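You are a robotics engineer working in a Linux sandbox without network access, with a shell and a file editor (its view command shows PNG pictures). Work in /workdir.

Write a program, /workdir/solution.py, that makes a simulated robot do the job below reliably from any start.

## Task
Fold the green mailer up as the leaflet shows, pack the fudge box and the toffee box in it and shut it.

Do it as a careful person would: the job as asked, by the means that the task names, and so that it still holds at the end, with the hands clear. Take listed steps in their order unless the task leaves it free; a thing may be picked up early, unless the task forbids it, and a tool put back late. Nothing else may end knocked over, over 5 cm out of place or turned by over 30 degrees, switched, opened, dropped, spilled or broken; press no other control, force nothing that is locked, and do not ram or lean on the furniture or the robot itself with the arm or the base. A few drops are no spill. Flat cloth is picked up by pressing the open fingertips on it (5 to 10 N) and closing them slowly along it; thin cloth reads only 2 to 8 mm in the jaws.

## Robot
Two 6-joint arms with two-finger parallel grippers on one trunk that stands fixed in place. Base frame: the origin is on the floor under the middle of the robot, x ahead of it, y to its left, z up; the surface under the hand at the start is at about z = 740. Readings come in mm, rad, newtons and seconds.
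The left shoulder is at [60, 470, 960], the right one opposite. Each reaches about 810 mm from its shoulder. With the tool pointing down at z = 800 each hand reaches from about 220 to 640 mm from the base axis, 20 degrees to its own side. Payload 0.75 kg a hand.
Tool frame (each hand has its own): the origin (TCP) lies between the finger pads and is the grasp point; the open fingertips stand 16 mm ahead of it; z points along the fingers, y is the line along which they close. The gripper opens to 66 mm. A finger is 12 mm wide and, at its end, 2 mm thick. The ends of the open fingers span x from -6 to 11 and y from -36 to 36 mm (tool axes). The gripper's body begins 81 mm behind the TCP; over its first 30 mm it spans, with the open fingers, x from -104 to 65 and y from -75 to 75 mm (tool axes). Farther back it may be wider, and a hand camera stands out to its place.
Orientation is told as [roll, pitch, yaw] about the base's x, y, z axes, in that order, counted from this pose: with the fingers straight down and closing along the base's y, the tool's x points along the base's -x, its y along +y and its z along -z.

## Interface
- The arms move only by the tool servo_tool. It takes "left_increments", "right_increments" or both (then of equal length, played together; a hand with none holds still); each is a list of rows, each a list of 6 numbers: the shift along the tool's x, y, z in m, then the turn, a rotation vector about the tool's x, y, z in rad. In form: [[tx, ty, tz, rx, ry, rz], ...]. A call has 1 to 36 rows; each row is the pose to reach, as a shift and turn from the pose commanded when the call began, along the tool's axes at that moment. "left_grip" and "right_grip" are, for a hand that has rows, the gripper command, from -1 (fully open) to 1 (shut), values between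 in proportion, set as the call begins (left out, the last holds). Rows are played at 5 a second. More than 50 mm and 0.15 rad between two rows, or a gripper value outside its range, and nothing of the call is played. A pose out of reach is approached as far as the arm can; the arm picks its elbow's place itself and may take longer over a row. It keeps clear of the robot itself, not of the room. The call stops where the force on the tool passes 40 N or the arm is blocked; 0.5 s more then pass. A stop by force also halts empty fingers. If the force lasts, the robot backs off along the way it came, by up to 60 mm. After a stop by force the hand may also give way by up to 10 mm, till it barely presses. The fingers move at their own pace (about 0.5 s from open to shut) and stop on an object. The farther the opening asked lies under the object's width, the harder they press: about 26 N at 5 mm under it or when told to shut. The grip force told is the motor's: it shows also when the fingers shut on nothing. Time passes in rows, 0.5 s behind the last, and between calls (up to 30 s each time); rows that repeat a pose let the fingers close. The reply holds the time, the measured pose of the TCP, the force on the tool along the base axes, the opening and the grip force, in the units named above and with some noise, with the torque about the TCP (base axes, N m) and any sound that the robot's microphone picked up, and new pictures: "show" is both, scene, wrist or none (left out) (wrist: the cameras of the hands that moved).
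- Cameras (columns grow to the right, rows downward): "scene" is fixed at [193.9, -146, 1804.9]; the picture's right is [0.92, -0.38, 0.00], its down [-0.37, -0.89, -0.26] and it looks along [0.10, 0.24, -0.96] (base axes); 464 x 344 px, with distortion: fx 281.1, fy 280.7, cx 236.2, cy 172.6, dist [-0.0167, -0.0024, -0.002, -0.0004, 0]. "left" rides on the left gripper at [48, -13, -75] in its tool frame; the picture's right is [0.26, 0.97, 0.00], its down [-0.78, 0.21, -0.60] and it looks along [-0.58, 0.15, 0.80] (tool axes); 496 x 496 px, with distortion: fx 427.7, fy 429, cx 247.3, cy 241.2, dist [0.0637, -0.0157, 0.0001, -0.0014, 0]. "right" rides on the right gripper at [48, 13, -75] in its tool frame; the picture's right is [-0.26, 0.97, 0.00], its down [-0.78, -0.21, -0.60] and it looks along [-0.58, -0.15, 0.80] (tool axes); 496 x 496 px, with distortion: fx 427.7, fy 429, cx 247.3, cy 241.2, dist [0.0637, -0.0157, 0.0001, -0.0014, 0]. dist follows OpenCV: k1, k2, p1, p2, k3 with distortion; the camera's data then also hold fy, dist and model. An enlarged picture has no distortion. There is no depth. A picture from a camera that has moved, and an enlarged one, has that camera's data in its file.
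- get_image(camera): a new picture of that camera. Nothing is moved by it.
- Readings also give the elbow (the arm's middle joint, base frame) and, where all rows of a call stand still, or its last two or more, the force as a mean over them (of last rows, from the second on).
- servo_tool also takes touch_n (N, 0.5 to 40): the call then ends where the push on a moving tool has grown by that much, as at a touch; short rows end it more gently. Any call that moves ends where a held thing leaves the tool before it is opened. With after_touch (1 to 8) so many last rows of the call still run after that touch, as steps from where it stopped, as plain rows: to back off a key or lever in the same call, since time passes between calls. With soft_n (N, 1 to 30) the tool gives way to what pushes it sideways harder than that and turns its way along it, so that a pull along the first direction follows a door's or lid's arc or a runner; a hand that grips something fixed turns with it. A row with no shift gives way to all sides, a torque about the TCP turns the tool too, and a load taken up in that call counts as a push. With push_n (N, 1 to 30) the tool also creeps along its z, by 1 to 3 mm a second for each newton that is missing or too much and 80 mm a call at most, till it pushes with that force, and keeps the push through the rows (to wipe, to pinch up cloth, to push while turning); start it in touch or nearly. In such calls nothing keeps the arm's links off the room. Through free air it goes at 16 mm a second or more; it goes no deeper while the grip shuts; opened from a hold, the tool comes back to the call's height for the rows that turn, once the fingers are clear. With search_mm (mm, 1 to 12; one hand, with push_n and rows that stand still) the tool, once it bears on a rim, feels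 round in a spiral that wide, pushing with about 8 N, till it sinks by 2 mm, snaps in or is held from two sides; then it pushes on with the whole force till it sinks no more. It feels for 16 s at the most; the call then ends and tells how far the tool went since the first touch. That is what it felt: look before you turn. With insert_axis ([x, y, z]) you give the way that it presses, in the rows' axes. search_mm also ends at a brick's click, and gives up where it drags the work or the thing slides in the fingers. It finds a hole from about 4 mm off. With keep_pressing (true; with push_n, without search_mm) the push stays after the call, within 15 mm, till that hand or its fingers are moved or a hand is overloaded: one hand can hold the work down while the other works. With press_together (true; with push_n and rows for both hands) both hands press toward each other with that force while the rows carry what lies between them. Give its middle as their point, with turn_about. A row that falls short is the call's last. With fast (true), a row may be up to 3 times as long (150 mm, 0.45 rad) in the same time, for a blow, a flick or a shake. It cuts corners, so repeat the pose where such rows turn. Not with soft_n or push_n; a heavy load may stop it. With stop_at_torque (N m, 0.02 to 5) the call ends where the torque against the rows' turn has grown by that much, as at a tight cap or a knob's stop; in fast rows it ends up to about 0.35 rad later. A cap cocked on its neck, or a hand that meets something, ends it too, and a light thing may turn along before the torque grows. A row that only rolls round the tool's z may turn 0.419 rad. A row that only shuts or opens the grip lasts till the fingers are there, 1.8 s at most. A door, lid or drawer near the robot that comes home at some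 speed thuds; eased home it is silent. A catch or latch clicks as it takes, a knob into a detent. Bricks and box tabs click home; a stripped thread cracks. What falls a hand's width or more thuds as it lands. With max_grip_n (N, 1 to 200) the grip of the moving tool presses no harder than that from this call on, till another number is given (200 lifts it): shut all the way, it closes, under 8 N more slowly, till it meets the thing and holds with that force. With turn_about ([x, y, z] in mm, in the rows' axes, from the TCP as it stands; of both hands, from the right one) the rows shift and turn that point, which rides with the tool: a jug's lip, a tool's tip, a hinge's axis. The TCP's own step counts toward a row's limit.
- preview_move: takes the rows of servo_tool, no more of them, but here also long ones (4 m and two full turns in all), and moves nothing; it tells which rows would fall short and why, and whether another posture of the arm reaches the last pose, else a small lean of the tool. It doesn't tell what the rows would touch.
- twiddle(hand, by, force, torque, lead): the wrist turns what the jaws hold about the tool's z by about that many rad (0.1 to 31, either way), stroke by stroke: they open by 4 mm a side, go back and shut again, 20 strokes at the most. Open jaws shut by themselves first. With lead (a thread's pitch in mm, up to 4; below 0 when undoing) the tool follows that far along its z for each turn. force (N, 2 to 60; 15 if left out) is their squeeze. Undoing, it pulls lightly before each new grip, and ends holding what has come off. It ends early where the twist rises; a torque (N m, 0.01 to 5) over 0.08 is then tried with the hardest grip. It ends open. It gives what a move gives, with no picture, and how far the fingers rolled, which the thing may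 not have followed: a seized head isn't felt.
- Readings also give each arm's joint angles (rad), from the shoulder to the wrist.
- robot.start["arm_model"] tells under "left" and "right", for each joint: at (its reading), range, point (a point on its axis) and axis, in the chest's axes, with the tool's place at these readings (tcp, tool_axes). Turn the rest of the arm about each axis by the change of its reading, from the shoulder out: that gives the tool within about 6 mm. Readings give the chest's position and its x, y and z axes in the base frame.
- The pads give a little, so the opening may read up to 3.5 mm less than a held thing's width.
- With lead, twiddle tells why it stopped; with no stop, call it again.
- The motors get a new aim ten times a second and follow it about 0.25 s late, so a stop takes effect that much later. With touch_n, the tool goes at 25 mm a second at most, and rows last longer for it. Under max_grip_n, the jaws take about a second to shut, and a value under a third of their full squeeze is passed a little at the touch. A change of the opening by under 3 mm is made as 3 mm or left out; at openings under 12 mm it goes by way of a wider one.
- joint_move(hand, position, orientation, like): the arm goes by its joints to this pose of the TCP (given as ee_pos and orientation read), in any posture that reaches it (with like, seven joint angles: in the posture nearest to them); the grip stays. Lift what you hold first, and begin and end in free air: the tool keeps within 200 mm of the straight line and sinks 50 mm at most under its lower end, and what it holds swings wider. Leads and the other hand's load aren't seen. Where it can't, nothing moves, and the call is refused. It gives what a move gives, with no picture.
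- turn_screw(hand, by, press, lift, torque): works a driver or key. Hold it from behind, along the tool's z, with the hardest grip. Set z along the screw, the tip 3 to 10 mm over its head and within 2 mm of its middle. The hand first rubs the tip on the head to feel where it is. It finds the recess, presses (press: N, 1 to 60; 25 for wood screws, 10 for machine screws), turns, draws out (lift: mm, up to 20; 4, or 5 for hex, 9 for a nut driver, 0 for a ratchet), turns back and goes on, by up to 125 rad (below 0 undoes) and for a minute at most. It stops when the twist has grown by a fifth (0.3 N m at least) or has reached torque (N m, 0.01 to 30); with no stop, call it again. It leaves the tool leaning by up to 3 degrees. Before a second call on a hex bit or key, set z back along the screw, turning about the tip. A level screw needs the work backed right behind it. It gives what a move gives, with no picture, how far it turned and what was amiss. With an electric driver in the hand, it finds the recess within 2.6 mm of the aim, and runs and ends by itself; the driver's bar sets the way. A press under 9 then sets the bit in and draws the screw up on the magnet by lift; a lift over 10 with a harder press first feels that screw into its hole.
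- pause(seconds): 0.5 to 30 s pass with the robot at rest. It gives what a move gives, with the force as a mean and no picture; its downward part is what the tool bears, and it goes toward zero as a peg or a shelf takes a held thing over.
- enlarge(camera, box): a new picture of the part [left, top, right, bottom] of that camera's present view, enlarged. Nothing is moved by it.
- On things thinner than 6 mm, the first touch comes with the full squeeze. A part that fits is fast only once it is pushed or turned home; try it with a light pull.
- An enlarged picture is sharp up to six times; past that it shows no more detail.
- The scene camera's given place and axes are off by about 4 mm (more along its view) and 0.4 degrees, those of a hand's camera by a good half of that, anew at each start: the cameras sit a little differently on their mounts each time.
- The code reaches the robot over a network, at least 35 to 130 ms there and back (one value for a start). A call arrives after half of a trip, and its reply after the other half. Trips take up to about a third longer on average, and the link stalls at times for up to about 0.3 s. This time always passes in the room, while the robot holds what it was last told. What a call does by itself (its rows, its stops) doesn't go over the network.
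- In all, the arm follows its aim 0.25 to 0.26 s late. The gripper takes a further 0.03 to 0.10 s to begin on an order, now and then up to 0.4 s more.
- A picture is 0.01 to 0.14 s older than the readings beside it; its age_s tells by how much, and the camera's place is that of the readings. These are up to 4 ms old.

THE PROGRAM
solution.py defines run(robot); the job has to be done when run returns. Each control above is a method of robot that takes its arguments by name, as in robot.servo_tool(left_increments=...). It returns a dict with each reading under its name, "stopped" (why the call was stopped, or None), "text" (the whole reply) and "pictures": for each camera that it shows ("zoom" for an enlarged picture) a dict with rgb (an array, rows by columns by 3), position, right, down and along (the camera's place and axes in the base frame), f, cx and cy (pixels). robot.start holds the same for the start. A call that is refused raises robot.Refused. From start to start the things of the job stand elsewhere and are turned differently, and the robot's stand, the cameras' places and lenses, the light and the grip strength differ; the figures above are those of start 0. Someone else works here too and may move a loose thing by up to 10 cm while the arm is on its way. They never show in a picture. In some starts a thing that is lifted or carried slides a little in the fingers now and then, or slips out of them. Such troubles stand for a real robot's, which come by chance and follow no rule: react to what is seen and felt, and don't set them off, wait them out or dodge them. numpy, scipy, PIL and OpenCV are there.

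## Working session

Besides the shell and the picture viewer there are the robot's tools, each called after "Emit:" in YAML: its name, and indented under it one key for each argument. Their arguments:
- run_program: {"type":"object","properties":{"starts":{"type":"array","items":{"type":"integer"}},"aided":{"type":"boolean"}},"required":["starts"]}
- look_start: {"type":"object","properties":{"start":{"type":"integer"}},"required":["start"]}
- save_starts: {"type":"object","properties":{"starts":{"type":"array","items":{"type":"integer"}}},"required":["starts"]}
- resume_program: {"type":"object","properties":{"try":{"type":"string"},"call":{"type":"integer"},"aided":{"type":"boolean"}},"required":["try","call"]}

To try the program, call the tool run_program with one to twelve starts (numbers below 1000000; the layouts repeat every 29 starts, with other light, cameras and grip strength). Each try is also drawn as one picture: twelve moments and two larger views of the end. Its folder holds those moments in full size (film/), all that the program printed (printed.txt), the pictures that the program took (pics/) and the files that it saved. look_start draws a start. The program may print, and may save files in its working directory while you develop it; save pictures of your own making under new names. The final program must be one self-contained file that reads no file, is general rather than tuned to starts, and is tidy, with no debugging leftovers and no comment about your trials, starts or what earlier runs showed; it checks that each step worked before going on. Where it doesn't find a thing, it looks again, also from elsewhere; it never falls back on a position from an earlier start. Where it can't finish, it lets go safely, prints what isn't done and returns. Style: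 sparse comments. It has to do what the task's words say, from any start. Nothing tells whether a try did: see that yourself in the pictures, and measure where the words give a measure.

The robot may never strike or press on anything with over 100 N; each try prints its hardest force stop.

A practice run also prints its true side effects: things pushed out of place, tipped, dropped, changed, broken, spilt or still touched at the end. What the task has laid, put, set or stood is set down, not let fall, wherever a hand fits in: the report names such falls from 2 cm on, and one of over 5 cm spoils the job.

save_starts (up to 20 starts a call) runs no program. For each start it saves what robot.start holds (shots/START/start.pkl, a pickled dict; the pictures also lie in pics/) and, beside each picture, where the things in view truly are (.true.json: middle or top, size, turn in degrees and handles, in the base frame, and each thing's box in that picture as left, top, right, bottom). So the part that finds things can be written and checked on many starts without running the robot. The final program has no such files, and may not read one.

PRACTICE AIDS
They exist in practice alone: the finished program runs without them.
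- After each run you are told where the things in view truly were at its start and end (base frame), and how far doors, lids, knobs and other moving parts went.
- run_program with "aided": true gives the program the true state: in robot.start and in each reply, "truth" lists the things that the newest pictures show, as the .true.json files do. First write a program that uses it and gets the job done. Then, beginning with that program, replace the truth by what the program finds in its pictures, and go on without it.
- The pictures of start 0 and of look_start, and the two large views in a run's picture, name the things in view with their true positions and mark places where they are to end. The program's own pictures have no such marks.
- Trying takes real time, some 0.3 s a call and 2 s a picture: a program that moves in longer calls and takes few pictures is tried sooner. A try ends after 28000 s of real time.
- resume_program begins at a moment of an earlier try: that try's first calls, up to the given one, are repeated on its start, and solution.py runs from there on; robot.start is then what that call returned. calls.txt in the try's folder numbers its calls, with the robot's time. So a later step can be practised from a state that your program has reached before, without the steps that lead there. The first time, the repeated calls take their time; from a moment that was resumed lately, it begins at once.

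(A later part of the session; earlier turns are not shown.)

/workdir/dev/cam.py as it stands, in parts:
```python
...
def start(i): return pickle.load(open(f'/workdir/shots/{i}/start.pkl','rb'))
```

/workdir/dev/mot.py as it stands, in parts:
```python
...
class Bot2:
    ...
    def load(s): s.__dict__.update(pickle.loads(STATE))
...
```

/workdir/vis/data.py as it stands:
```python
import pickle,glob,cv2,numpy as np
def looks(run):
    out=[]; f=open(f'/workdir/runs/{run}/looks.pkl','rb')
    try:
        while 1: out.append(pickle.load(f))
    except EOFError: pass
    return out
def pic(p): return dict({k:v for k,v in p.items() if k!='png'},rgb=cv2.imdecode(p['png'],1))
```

View /workdir/pics/z.png

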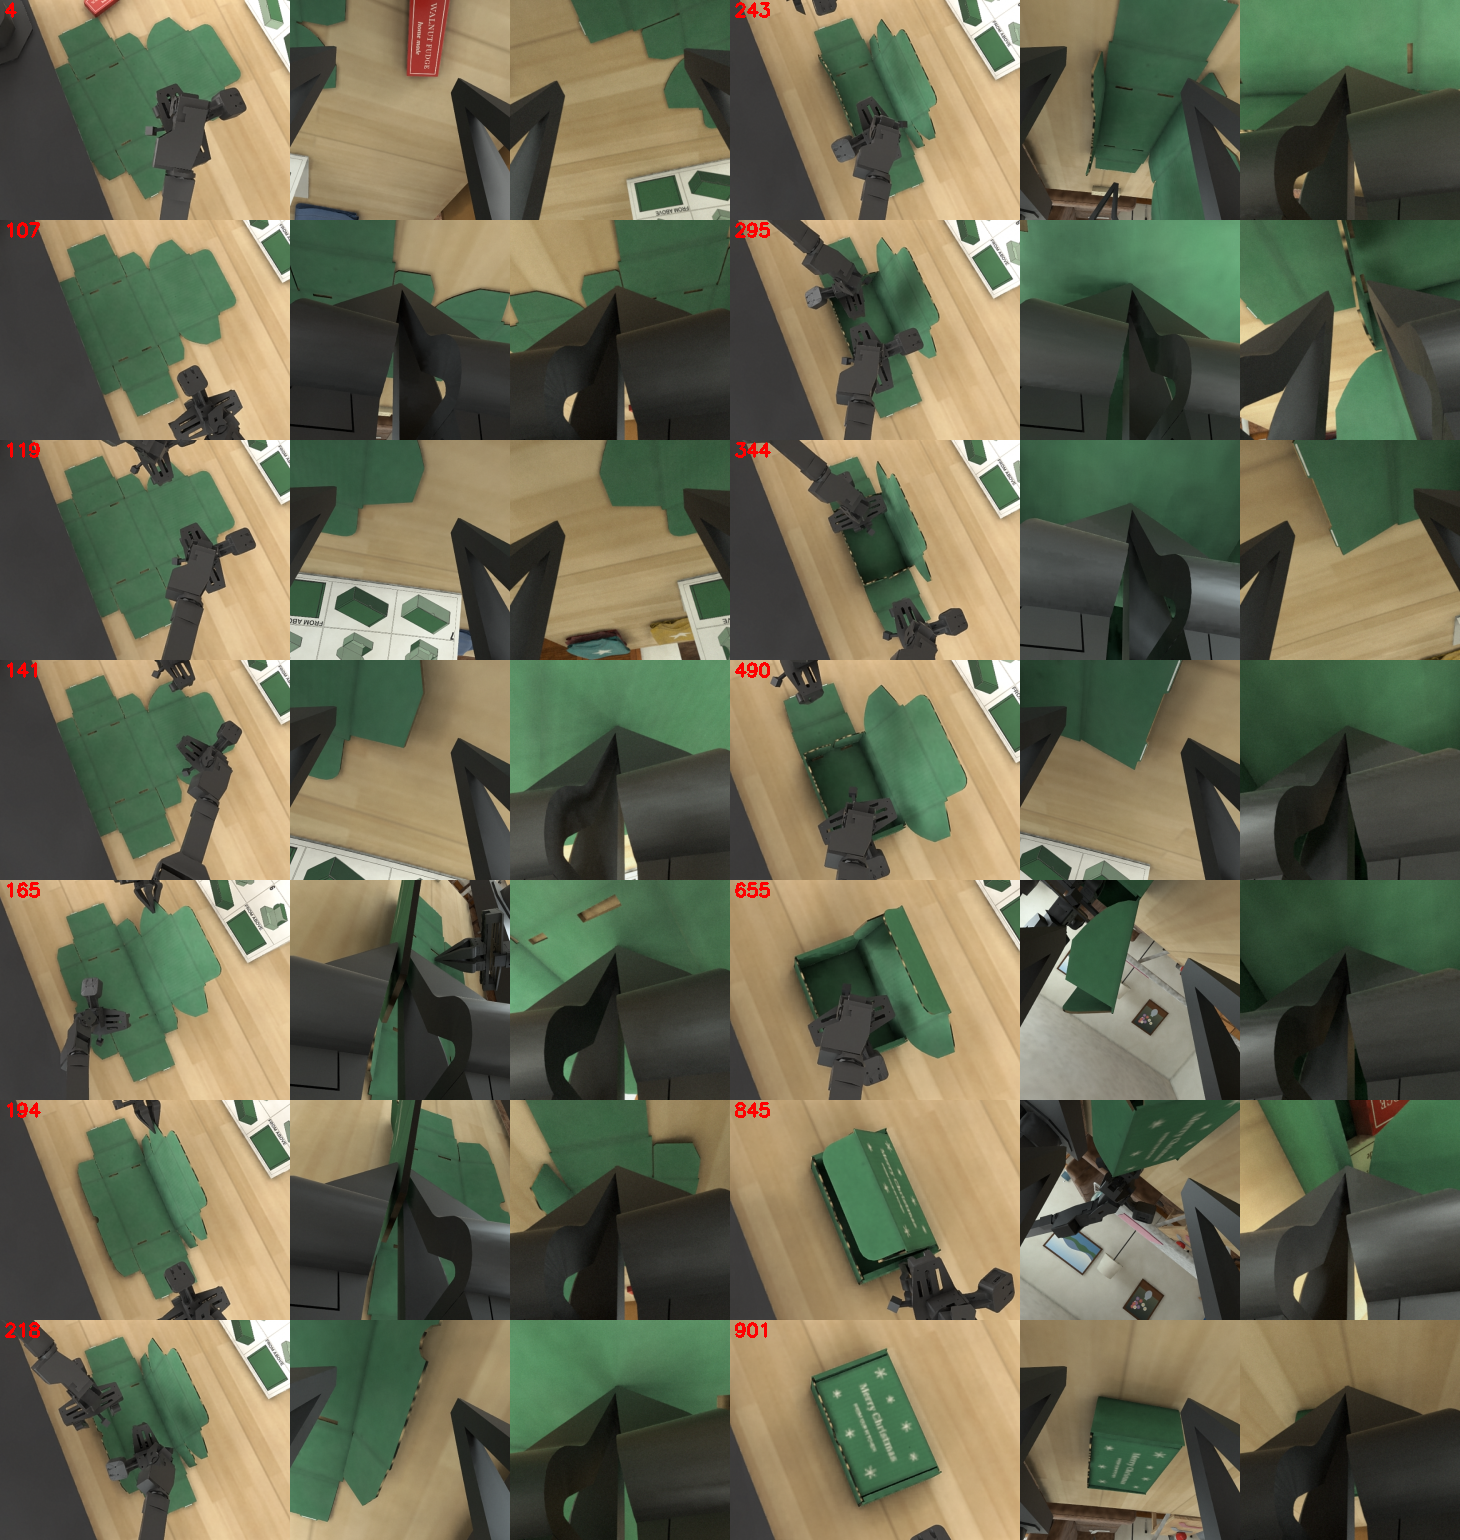

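```bash
cd /workdir && python3 - <<'P'
import sys; sys.path.insert(0,'/workdir/vis')
from data import *
T=[]
for r in('062_start9','068_start0','068_start2','068_start15','068_start18'):
    L=[l for l in looks(r) if l['kind']=='box']; row=[]
    t=[l for l in L if l['box']=='toffee']; f=[l for l in L if l['box']=='fudge']
    for l in [t[0],t[-1]]+t[-2:-1]+[f[-1]]:
        for c in l['pics']:
            if c!='scene' or l is t[0]: row.append(cv2.resize(pic(l['pics'][c])['rgb'],(230,200),interpolation=cv2.INTER_AREA))
    row=(row+[row[0]*0]*8)[:7]; T.append(np.hstack(row))
cv2.imwrite('/workdir/pics/z.png',np.vstack(T)[...,::-1])
print({k:v for k,v in l['pics']['zoom'].items() if k!='png'}); print({k:v for k,v in L[-1]['pics'][list(L[-1]['pics'])[0]].items() if k!='png'})
P
```

```text
{'position': array([ 107.9, -430.1, 2133.8]), 'right': array([ 0.714 , -0.7001,  0.    ]), 'down': array([-0.6578, -0.6708, -0.3425]), 'along': array([ 0.2398,  0.2445, -0.9395]), 'f': 2104.8, 'cx': 790.6, 'cy': 574.4, 'age_s': 0.046}
{'position': array([ 107.9, -430.1, 2133.8]), 'right': array([ 0.714 , -0.7001,  0.    ]), 'down': array([-0.6578, -0.6708, -0.3425]), 'along': array([ 0.2398,  0.2445, -0.9395]), 'f': 461.0, 'cx': 236.2, 'cy': 172.6, 'fy': 460.4, 'dist': array([-0.0167, -0.0024, -0.002 , -0.0004,  0.    ]), 'model': 'radial', 'age_s': 0.036}
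```

View /workdir/pics/z.png

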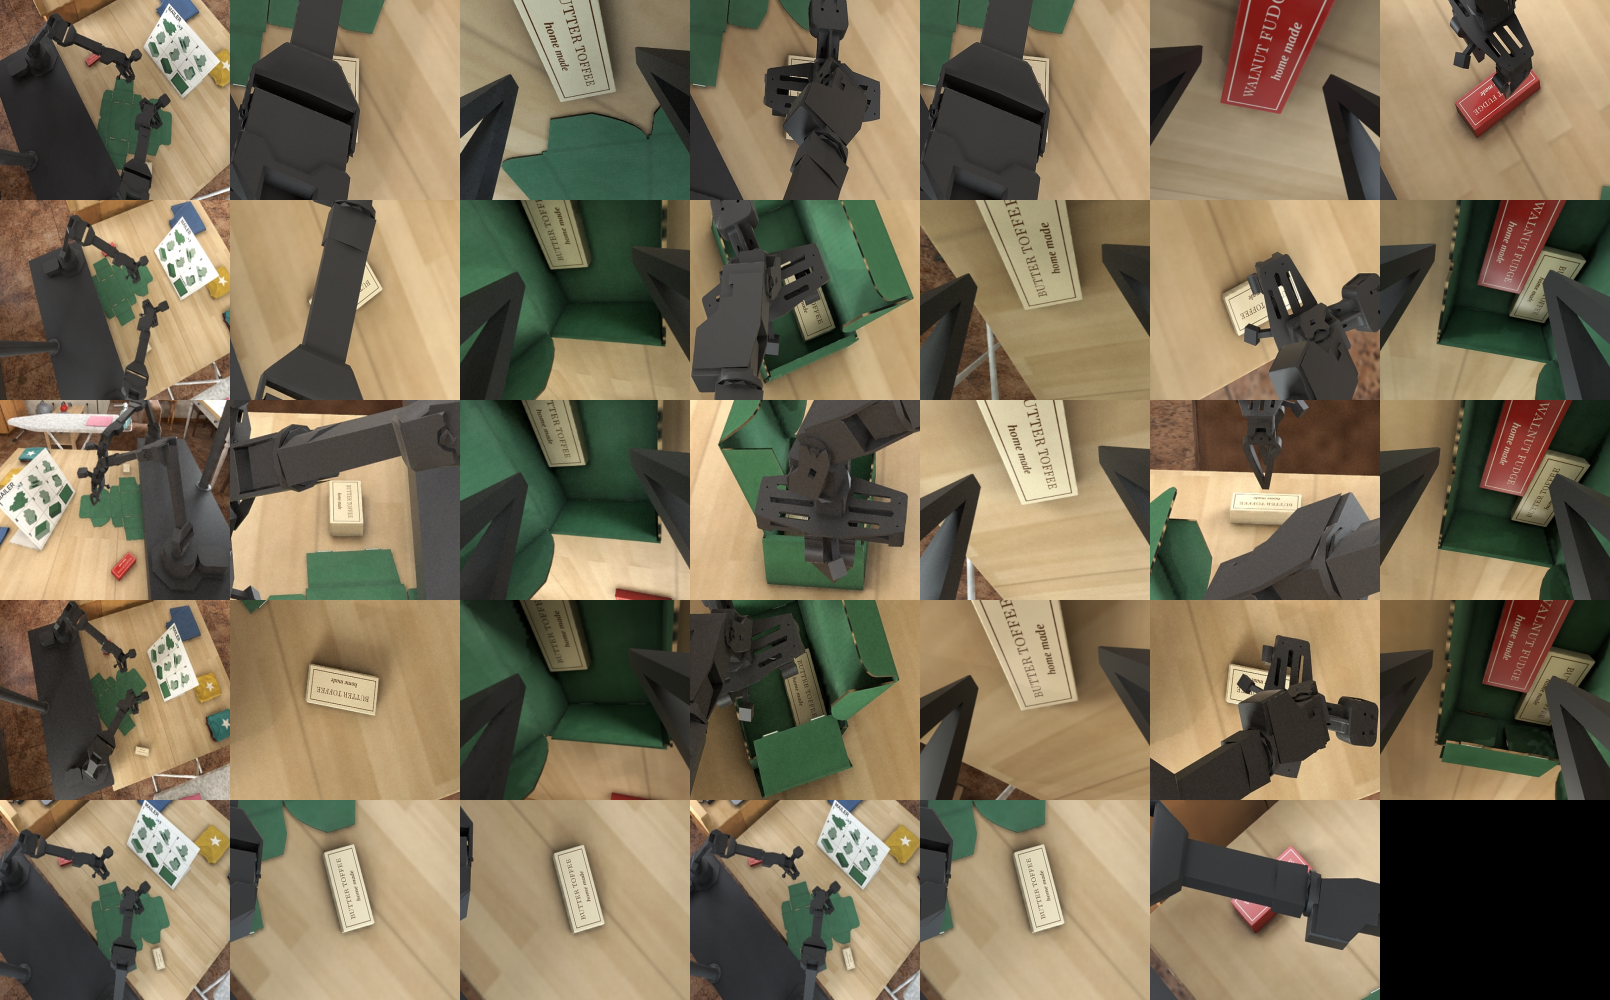

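```bash
cd /workdir && python3 - <<'P'
import pickle,cv2,numpy as np,json
for s in range(29):
    st=pickle.load(open(f'shots/{s}/start.pkl','rb')); out=[]
    for c in('scene','left','right'):
        im=cv2.GaussianBlur(st['pictures'][c]['rgb'],(0,0),1).astype(float); t=im.sum(2)+20
        gr=(im[...,1]-im[...,0])/t; gb=(im[...,1]-im[...,2])/t; rb=gr*0+(im[...,0]-im[...,2])/t
        G=(gr>.07)&(gb>.02); W=(rb>.08)&(gr<-.02)&(t>300); D=(t<260)&(abs(gr)<.06)&(abs(rb)<.06)
        def m(M): return '%3d,%3d,%3d'%tuple(np.round([100*np.median(gr[M]),100*np.median(gb[M]),np.median(t[M])/3])) if M.sum()>300 else '           '
        out.append(f'G{m(G)} W{m(W)} D{m(D)}')
    p=st['pictures']['scene']
    if s%2==0: print(s,' | '.join(out[::2]),np.round(p['position']).astype(int).tolist(),round(p['f']),p['rgb'].shape[:2])
P
```

```text
0 G 13, 11, 89 W -6,  8,169 D -1,  1, 62 | G 14, 12, 80 W -5, 10,140 D  0,  3, 50 [194, -146, 1805] 281 (344, 464)
2 G 13, 10, 97 W -6,  8,191 D -1,  1, 68 | G 14, 10, 95 W -5,  8,171 D -1,  3, 56 [293, 874, 1465] 343 (344, 464)
4 G 15,  8, 92 W -3,  7,161 D  2, -2, 56 | G 15,  9, 79 W -3,  7,135 D  2,  0, 47 [238, -139, 1866] 347 (344, 464)
6 G 12, 14, 78 W -7, 11,152 D -2,  3, 51 | G 13, 12, 71 W -6, 10,131 D -1,  3, 47 [210, 28, 1817] 355 (344, 464)
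8 G 13, 11, 86 W -6,  9,152 D -1,  1, 51 | G 14, 11, 77 W -5,  9,140 D  0,  3, 48 [-49, 81, 2102] 461 (344, 464)
10 G 16, 10, 90 W -3,  8,157 D  2,  1, 56 | G 14, 11, 91 W -4,  9,166 D  0,  3, 49 [199, -127, 1847] 245 (344, 464)
12 G 14, 10, 70 W -5,  8,139 D  1, -1, 48 | G 14, 11, 76 W -5,  9,153 D -1,  3, 51 [228, 7, 1854] 370 (344, 464)
14 G 14, 11, 80 W -5,  9,159 D  0,  1, 57 | G 15, 11, 74 W -5, 10,130 D  1,  2, 49 [207, 96, 1822] 355 (344, 464)
16 G 16,  9, 71 W -3,  8,120 D  3, -1, 45 | G 13, 11, 67 W -6,  9,130 D -1,  2, 42 [117, -360, 2171] 461 (344, 464)
18 G 14,  9, 88 W -4,  7,170 D  1, -1, 56 | G 19,  7, 79 W            D  4,  0, 52 [108, -430, 2134] 461 (344, 464)
20 G 13, 10, 92 W -6,  8,172 D -1,  0, 58 | G 13, 11, 86 W -6,  8,161 D -1,  3, 47 [71, 18, 2223] 444 (344, 464)
22 G 14, 11,100 W -6,  9,160 D  0,  1, 68 | G 14, 12, 83 W -5, 10,148 D  0,  3, 52 [248, 59, 1859] 244 (344, 464)
24 G 13, 12, 78 W -6,  9,155 D -1,  1, 50 | G 15, 11, 70 W -5,  9,134 D  0,  3, 44 [255, -110, 1805] 280 (344, 464)
26 G 14, 11, 87 W -5,  8,164 D  0,  1, 58 | G 15, 11, 83 W -4,  9,140 D  1,  1, 53 [63, 123, 1825] 323 (344, 464)
28 G 13, 11, 85 W -6,  8,153 D  0,  1, 57 | G 15, 10, 74 W -5,  8,133 D  1,  1, 45 [140, -212, 1827] 230 (344, 464)
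```

```bash
cd /workdir && ls && wc -l src/*.py exp/*.py vis/*.py
```

```text
dev
dry.sh
dry2.sh
exp
lg.sh
lg2.sh
lg3.sh
mk.sh
mk2.sh
old
pics
runs
shots
solution.py
src
start0
vis
    73 src/a_geom.py
   185 src/b_arm.py
    55 src/c_model.py
   219 src/e_hands.py
   367 src/f_fold.py
   182 src/g_pack.py
    76 exp/aid0.py
    22 exp/aid1.py
    21 exp/cal0.py
    87 exp/chk.py
    59 exp/dbg.py
    71 exp/dry.py
   116 exp/f.py
    30 exp/flat0.py
    48 exp/g.py
    66 exp/h.py
    84 exp/k.py
    38 exp/kit.py
    31 exp/opt.py
    12 exp/plot.py
    16 exp/smoke.py
    77 exp/stub.py
     4 exp/sub.py
    16 exp/x1.py
    13 exp/x10.py
    21 exp/x11.py
    21 exp/x12.py
    18 exp/x13.py
    10 exp/x14.py
     9 exp/x15.py
     8 exp/x16.py
     8 exp/x17.py
     3 exp/x18.py
     3 exp/x19.py
    20 exp/x2.py
     8 exp/x20.py
     4 exp/x21.py
     4 exp/x22.py
    10 exp/x23.py
    19 exp/x3.py
    17 exp/x4.py
    24 exp/x5.py
    18 exp/x6.py
    31 exp/x7.py
    17 exp/x8.py
    30 exp/x9.py
    17 exp/y1.py
     6 exp/y2.py
     8 vis/data.py
  2302 total
```

```bash
cd /workdir && cat src/a_geom.py src/b_arm.py src/c_model.py
```

```text
"""Folds a roll-end mailer, packs two sweets boxes in it and shuts it.

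Lengths are in mm and angles in degrees, except for joint angles (rad). The mailer's frame has its
origin under the middle of the base, u (x) toward the lid and v (y) to the left.
"""
import re

import cv2
import numpy as np
from scipy.ndimage import map_coordinates
from scipy.optimize import least_squares
from scipy.spatial.transform import Rotation

TABLE = 740.0
DOWN = np.diag([-1.0, 1.0, -1.0])
inv = np.linalg.inv
norm = np.linalg.norm


def sin(a):
    return np.sin(np.radians(a))


def cos(a):
    return np.cos(np.radians(a))


def rot(vector):
    return cv2.Rodrigues(np.asarray(vector, float))[0]


def rotvec(R):
    return Rotation.from_matrix(R).as_rotvec()


def rx(a):
    return rot([np.radians(a), 0, 0])


def ry(a):
    return rot([0, np.radians(a), 0])


def rz(a):
    return rot([0, 0, np.radians(a)])


def pose(p, R=np.eye(3)):
    T = np.eye(4)
    T[:3, :3], T[:3, 3] = R, p
    return T


def apply(T, points):
    return np.asarray(points, float) @ T[:3, :3].T + T[:3, 3]


def blend(A, B, s):
    return pose(A[:3, 3] * (1 - s) + B[:3, 3] * s, A[:3, :3] @ rot(rotvec(A[:3, :3].T @ B[:3, :3]) * s))


def wrap(a, period=360):
    return (a + period / 2) % period - period / 2


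def yaw_of(T):
    return np.degrees(np.arctan2(T[1, 0], T[0, 0]))


def on_table(x, y, yaw):
    return pose([x, y, TABLE], rz(yaw))


UPPER_ARM, FOREARM, HAND, ELBOW_BEND = 305.9, 300.0, 199.7, 0.196
STIFFNESS = np.array([137.0, 270.0, 270.0, 100.0, 120.0, 50.0])
TIP = np.array([1.5, 0.0, 16.0])
OPEN = 66.0


def at(p, R, point=TIP):
    """The tool pose that puts a point of the tool at p."""
    return pose(np.asarray(p, float) - R @ point, R)


class Arm:
    """One arm's kinematics, with its calibration and the state of its joints' friction."""

    def __init__(self, name, reply):
        self.name = name
        self.side = 1 if name == "left" else -1
        self.shoulder = np.array([60.0, 470.0 * self.side, 960.0])
        self.offsets = np.zeros(6)
        self.mount = np.eye(4)
        self.trend = np.zeros(6)
        self.grip = -1.0
        self.read(reply)
        self.command = self.reading
        self.goal = self.pose

    def read(self, reply):
        by_joints = self.fk(np.delete(reply[self.name + "_joint angles"], 2))
        told = Rotation.from_euler("xyz", reply[self.name + "_orientation"]).as_matrix() @ DOWN
        self.reading = pose(reply[self.name + "_ee_pos"], blend(by_joints, pose([0, 0, 0], told), 0.4)[:3, :3])
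        self.joints = self.ik(self.reading)
        self.gap = reply[self.name + "_finger_gap"]
        self.force = np.array(reply[self.name + "_force"])

    @property
    def pose(self):
        return self.fk(self.joints + self.offsets)

    @property
    def tip(self):
        return apply(self.pose, TIP)

    def links(self, q):
        waist = rot([0, 0, -self.side * q[0]])
        elbow = self.shoulder + waist @ rot([0, q[1] + ELBOW_BEND, 0]) @ [0, 0, UPPER_ARM]
        fore = waist @ rot([0, q[1] + q[2], 0])
        R = fore @ rot([0, 0, -self.side * q[3]]) @ rot([0, q[4], 0]) @ rot([0, 0, -self.side * q[5]])
        return elbow, elbow + fore[:, 2] * FOREARM, R

    def fk(self, q):
        _, wrist, R = self.links(q)
        return pose(wrist + R[:, 2] * HAND, R)

    def ik(self, T):
        w = T[:3, 3] - T[:3, 2] * HAND - self.shoulder
        waist = np.arctan2(w[1], w[0])
        bend = np.arccos(np.clip((w @ w - UPPER_ARM**2 - FOREARM**2) / (2 * UPPER_ARM * FOREARM), -1, 1))
        lean = np.arctan2(np.hypot(w[0], w[1]), w[2]) - np.arctan2(
            FOREARM * np.sin(bend), UPPER_ARM + FOREARM * np.cos(bend))
        W = (rot([0, 0, waist]) @ rot([0, lean + bend, 0])).T @ T[:3, :3]
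        s = -self.side
        return np.array([s * waist, lean - ELBOW_BEND, bend + ELBOW_BEND, s * np.arctan2(W[1, 2], W[0, 2]),
                         np.arccos(np.clip(W[2, 2], -1, 1)), s * np.arctan2(W[2, 1], -W[2, 0])])

    def lead(self, q):
        """How far the command has to lie ahead of each joint, against sag and friction."""
        elbow, wrist, R = self.links(q)
        outward = rot([0, 0, -self.side * q[0]])[:, 0]
        weighted = 0.9 * elbow + 1.5 * wrist + 0.9 * (wrist + R @ [-10, 0, 75]) - 3.3 * self.shoulder
        load = 9.81e-3 * weighted @ outward
        sag = np.array([0, -0.83 + 0.105 * load, -0.05, 0, 0.1, 0])
        play = np.array([0.16, 0.3 + 0.065 * load, 0.42, 0.2, 0.25, 0.2])
        return np.radians(play * self.trend - sag)

    def command_for(self, target):
        q = self.ik(target) - self.offsets
        change = wrap(np.degrees(q - self.expected))
        self.trend = np.where(np.abs(change) > 0.05, np.sign(change), self.trend)
        self.expected = np.where(np.abs(change) > 0.05, q, self.expected)
        return self.fk(q + self.lead(q))

    def bearing(self, T, force):
        """The goal at which fingertips that are stopped at pose T exert this force."""
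        q, tip = self.ik(T), apply(T, TIP)
        torques = np.array([(apply(self.fk(q + d), TIP) - tip) @ force for d in 1e-3 * np.eye(6)])
        return self.fk(q + torques / STIFFNESS)


def divided(starts, ends, mm, degrees, least=1):
    """Even rows from {arm: pose} to {arm: pose}."""
    ways = [inv(starts[a]) @ ends[a] for a in ends]
    n = max(max(norm(T[:3, 3]) / mm, np.degrees(norm(rotvec(T[:3, :3]))) / degrees, least, 1) for T in ways)
    n = int(np.ceil(n - 1e-6))
    return [{a: blend(starts[a], ends[a], (i + 1) / n) for a in ends} for i in range(n)]


class Setback(Exception):
    """Something did not go as planned."""


class Motion:
    """Moves the hands along true poses in the base frame."""

    def __init__(self, robot):
        self.robot = robot
        self.reply = robot.start
        self.clicks = 0
        self.left, self.right = self.arms = Arm("left", robot.start), Arm("right", robot.start)

    def other(self, arm):
        return self.right if arm is self.left else self.left

    def take(self, reply):
        self.reply = reply
        self.clicks += sum(line.count("click") for line in reply["text"].splitlines() if "heard" in line)
        for arm in self.arms:
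            arm.read(reply)
        return reply

    def wait(self, seconds):
        self.take(self.robot.pause(seconds=seconds))

    def move(self, paths, step=30, turn=7, rest=0, gap=None, **options):
        """Plays {arm: list of poses} at so many mm and degrees a row, with the fingers set to gap."""
        for arm in paths:
            arm.expected = arm.joints
            if gap is not None:
                arm.grip = 1 - 2 * min(gap, OPEN) / OPEN
        goals, rows = {a: a.goal for a in paths}, []
        for i in range(max(map(len, paths.values()))):
            ends = {a: p[min(i, len(p) - 1)] for a, p in paths.items()}
            swing = max(np.abs(wrap(np.degrees(a.ik(ends[a]) - a.ik(goals[a])))).max() for a in paths)
            rows += [{a: a.command_for(T) for a, T in row.items()}
                     for row in divided(goals, ends, step, turn, int(np.ceil(swing / 10)))]
            goals = ends
        self.play(rows + rows[-1:] * rest, options)
        for arm in paths:
            arm.goal = goals[arm]

    def play(self, rows, options):
        starts = [{a: a.command for a in rows[0]}] + rows
        rows = [row for a, b in zip(starts, rows) for row in divided(a, b, 49, 8.5)]
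        for first in range(0, len(rows), 36):
            chunk, arguments = rows[first:first + 36], dict(options)
            for arm in chunk[0]:
                steps = [inv(arm.command) @ row[arm] for row in chunk]
                arguments[arm.name + "_increments"] = [[*(T[:3, 3] / 1000), *rotvec(T[:3, :3])] for T in steps]
                arguments[arm.name + "_grip"] = arm.grip
            stopped = self.take(self.robot.servo_tool(**arguments))["stopped"]
            if stopped:
                return self.recover(stopped, rows[first:], options)
            for arm in chunk[0]:
                arm.command = chunk[-1][arm]

    def recover(self, stopped, rows, options):
        """A stop makes both arms go slack. Card that merely springs off a finger is no reason to give up."""
        commands = {arm: arm.command for arm in self.arms}
        for arm in self.arms:
            arm.command = arm.reading
        row = re.search(r"row (\d+)", stopped)
        if "left the tool" in stopped and row and all(arm.gap > 0.8 for arm in rows[0] if arm.name + " hand" in stopped):
            return self.play([{**commands, **r} for r in rows[min(int(row[1]), len(rows)) - 1:]], options)
        for arm in self.arms:
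            arm.goal = arm.pose
        raise Setback(stopped)

    def travel(self, paths, **options):
        """Like move, but evenly in the joints, so that no wrist is wound past its limit."""
        dense = {}
        for arm, path in paths.items():
            q, dense[arm] = arm.ik(arm.goal), []
            for end in map(arm.ik, path):
                n = int(np.max(np.abs(end - q) / [0.07, 0.07, 0.07, 0.13, 0.13, 0.13])) + 1
                dense[arm] += [arm.fk(q + (end - q) * (i + 1) / n) for i in range(n)]
                q = end
        self.move(dense, step=45, turn=8, **options)

    def settle(self, arm):
        """Brings a hand that stands in free air onto its goal."""
        for _ in range(2):
            if norm(arm.tip - apply(arm.goal, TIP)) > 2:
                self.move({arm: [arm.goal]}, rest=1)

    def fingers(self, arm, gap, **options):
        self.move({arm: [arm.goal]}, gap=gap, rest=3, **options)
CARD = 2.6
FRONT_U, BACK_U, LID_U, TUCK_U = -66.5, 66.5, 135.6, 265.1
EAR_V, OUTER_V, TOP_V, INNER_V, WING_V = 105.0, 108.3, 177.4, 184.2, 96.8


def mirrored(half):
    return half + [(u, -v) for u, v in half[::-1] if v]


def make_panels():
    """name: (parent, a point of the crease, its axis, outline), all in the flat blank."""
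    panels = {
        "base": (None, None, None, mirrored([(BACK_U, OUTER_V), (FRONT_U, OUTER_V)])),
        "front": ("base", (FRONT_U, 0), (0, 1), mirrored(
            [(FRONT_U, 105.3), (-135.3, 105.3), (-135.3, 11), (-127.5, 7.8), (-124.3, 0)])),
        "back": ("base", (BACK_U, 0), (0, -1), mirrored([(LID_U, 105.3), (BACK_U, 105.3)])),
        "lid": ("back", (LID_U, 0), (0, -1), mirrored([(TUCK_U, 97.5), (LID_U, 97.5)])),
        "tuck": ("lid", (TUCK_U, 0), (0, -1), mirrored(
            [(327.3, 72), (325.8, 79.7), (321.4, 86.1), (315, 90.5), (307.3, 92), (TUCK_U, 92)])),
    }
    ear = [(133, EAR_V), (130.6, 142), (117.2, 166.9), (73.2, 166.9), (69.6, 163.4), (69.6, EAR_V)]
    for s, side in ((1, "left"), (-1, "right")):
        for name, parent, v, outline in (
                ("front ear", "front", EAR_V, [(-u, v) for u, v in ear]),
                ("back ear", "back", EAR_V, ear),
                ("outer", "base", OUTER_V, [(67.8, OUTER_V), (67.8, TOP_V), (-67.8, TOP_V), (-67.8, OUTER_V)]),
                ("top", side + " outer", TOP_V, [(63.7, TOP_V), (63.4, INNER_V), (-63.4, INNER_V), (-63.7, TOP_V)]),
                ("inner", side + " top", INNER_V, [
                    (63.4, INNER_V), (60.7, 250.5), (47, 250.5), (45, 253.3), (25, 253.3), (23, 250.5), (-23, 250.5),
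                    (-25, 253.3), (-45, 253.3), (-47, 250.5), (-60.7, 250.5), (-63.4, INNER_V)]),
                ("wing", "lid", WING_V, [
                    (257.9, WING_V), (236.9, 156.4), (192.5, 156.4), (177.8, 147), (163.6, 136.4), (153, 126.7),
                    (144.5, 116.6), (139.4, 106.7), (137.4, WING_V)])):
            panels[f"{side} {name}"] = (parent, (0, s * v), (s, 0), [(u, s * w) for u, w in outline])
    return panels


PANELS = make_panels()


def unfold(angles):
    """Where each panel is carried by the given crease angles, in the mailer's frame."""
    frames = {}
    for name, (parent, point, axis, _) in PANELS.items():
        if parent is None:
            frames[name] = np.eye(4)
        else:
            R, p = rot(np.radians(angles.get(name, 0.0)) * np.array([*axis, 0])), np.array([*point, CARD / 2])
            frames[name] = frames[parent] @ pose(p - R @ p, R)
    return frames




BOXES = {"toffee": (105.0, 48.0, 20.0), "fudge": (120.0, 52.0, 22.0)}
```

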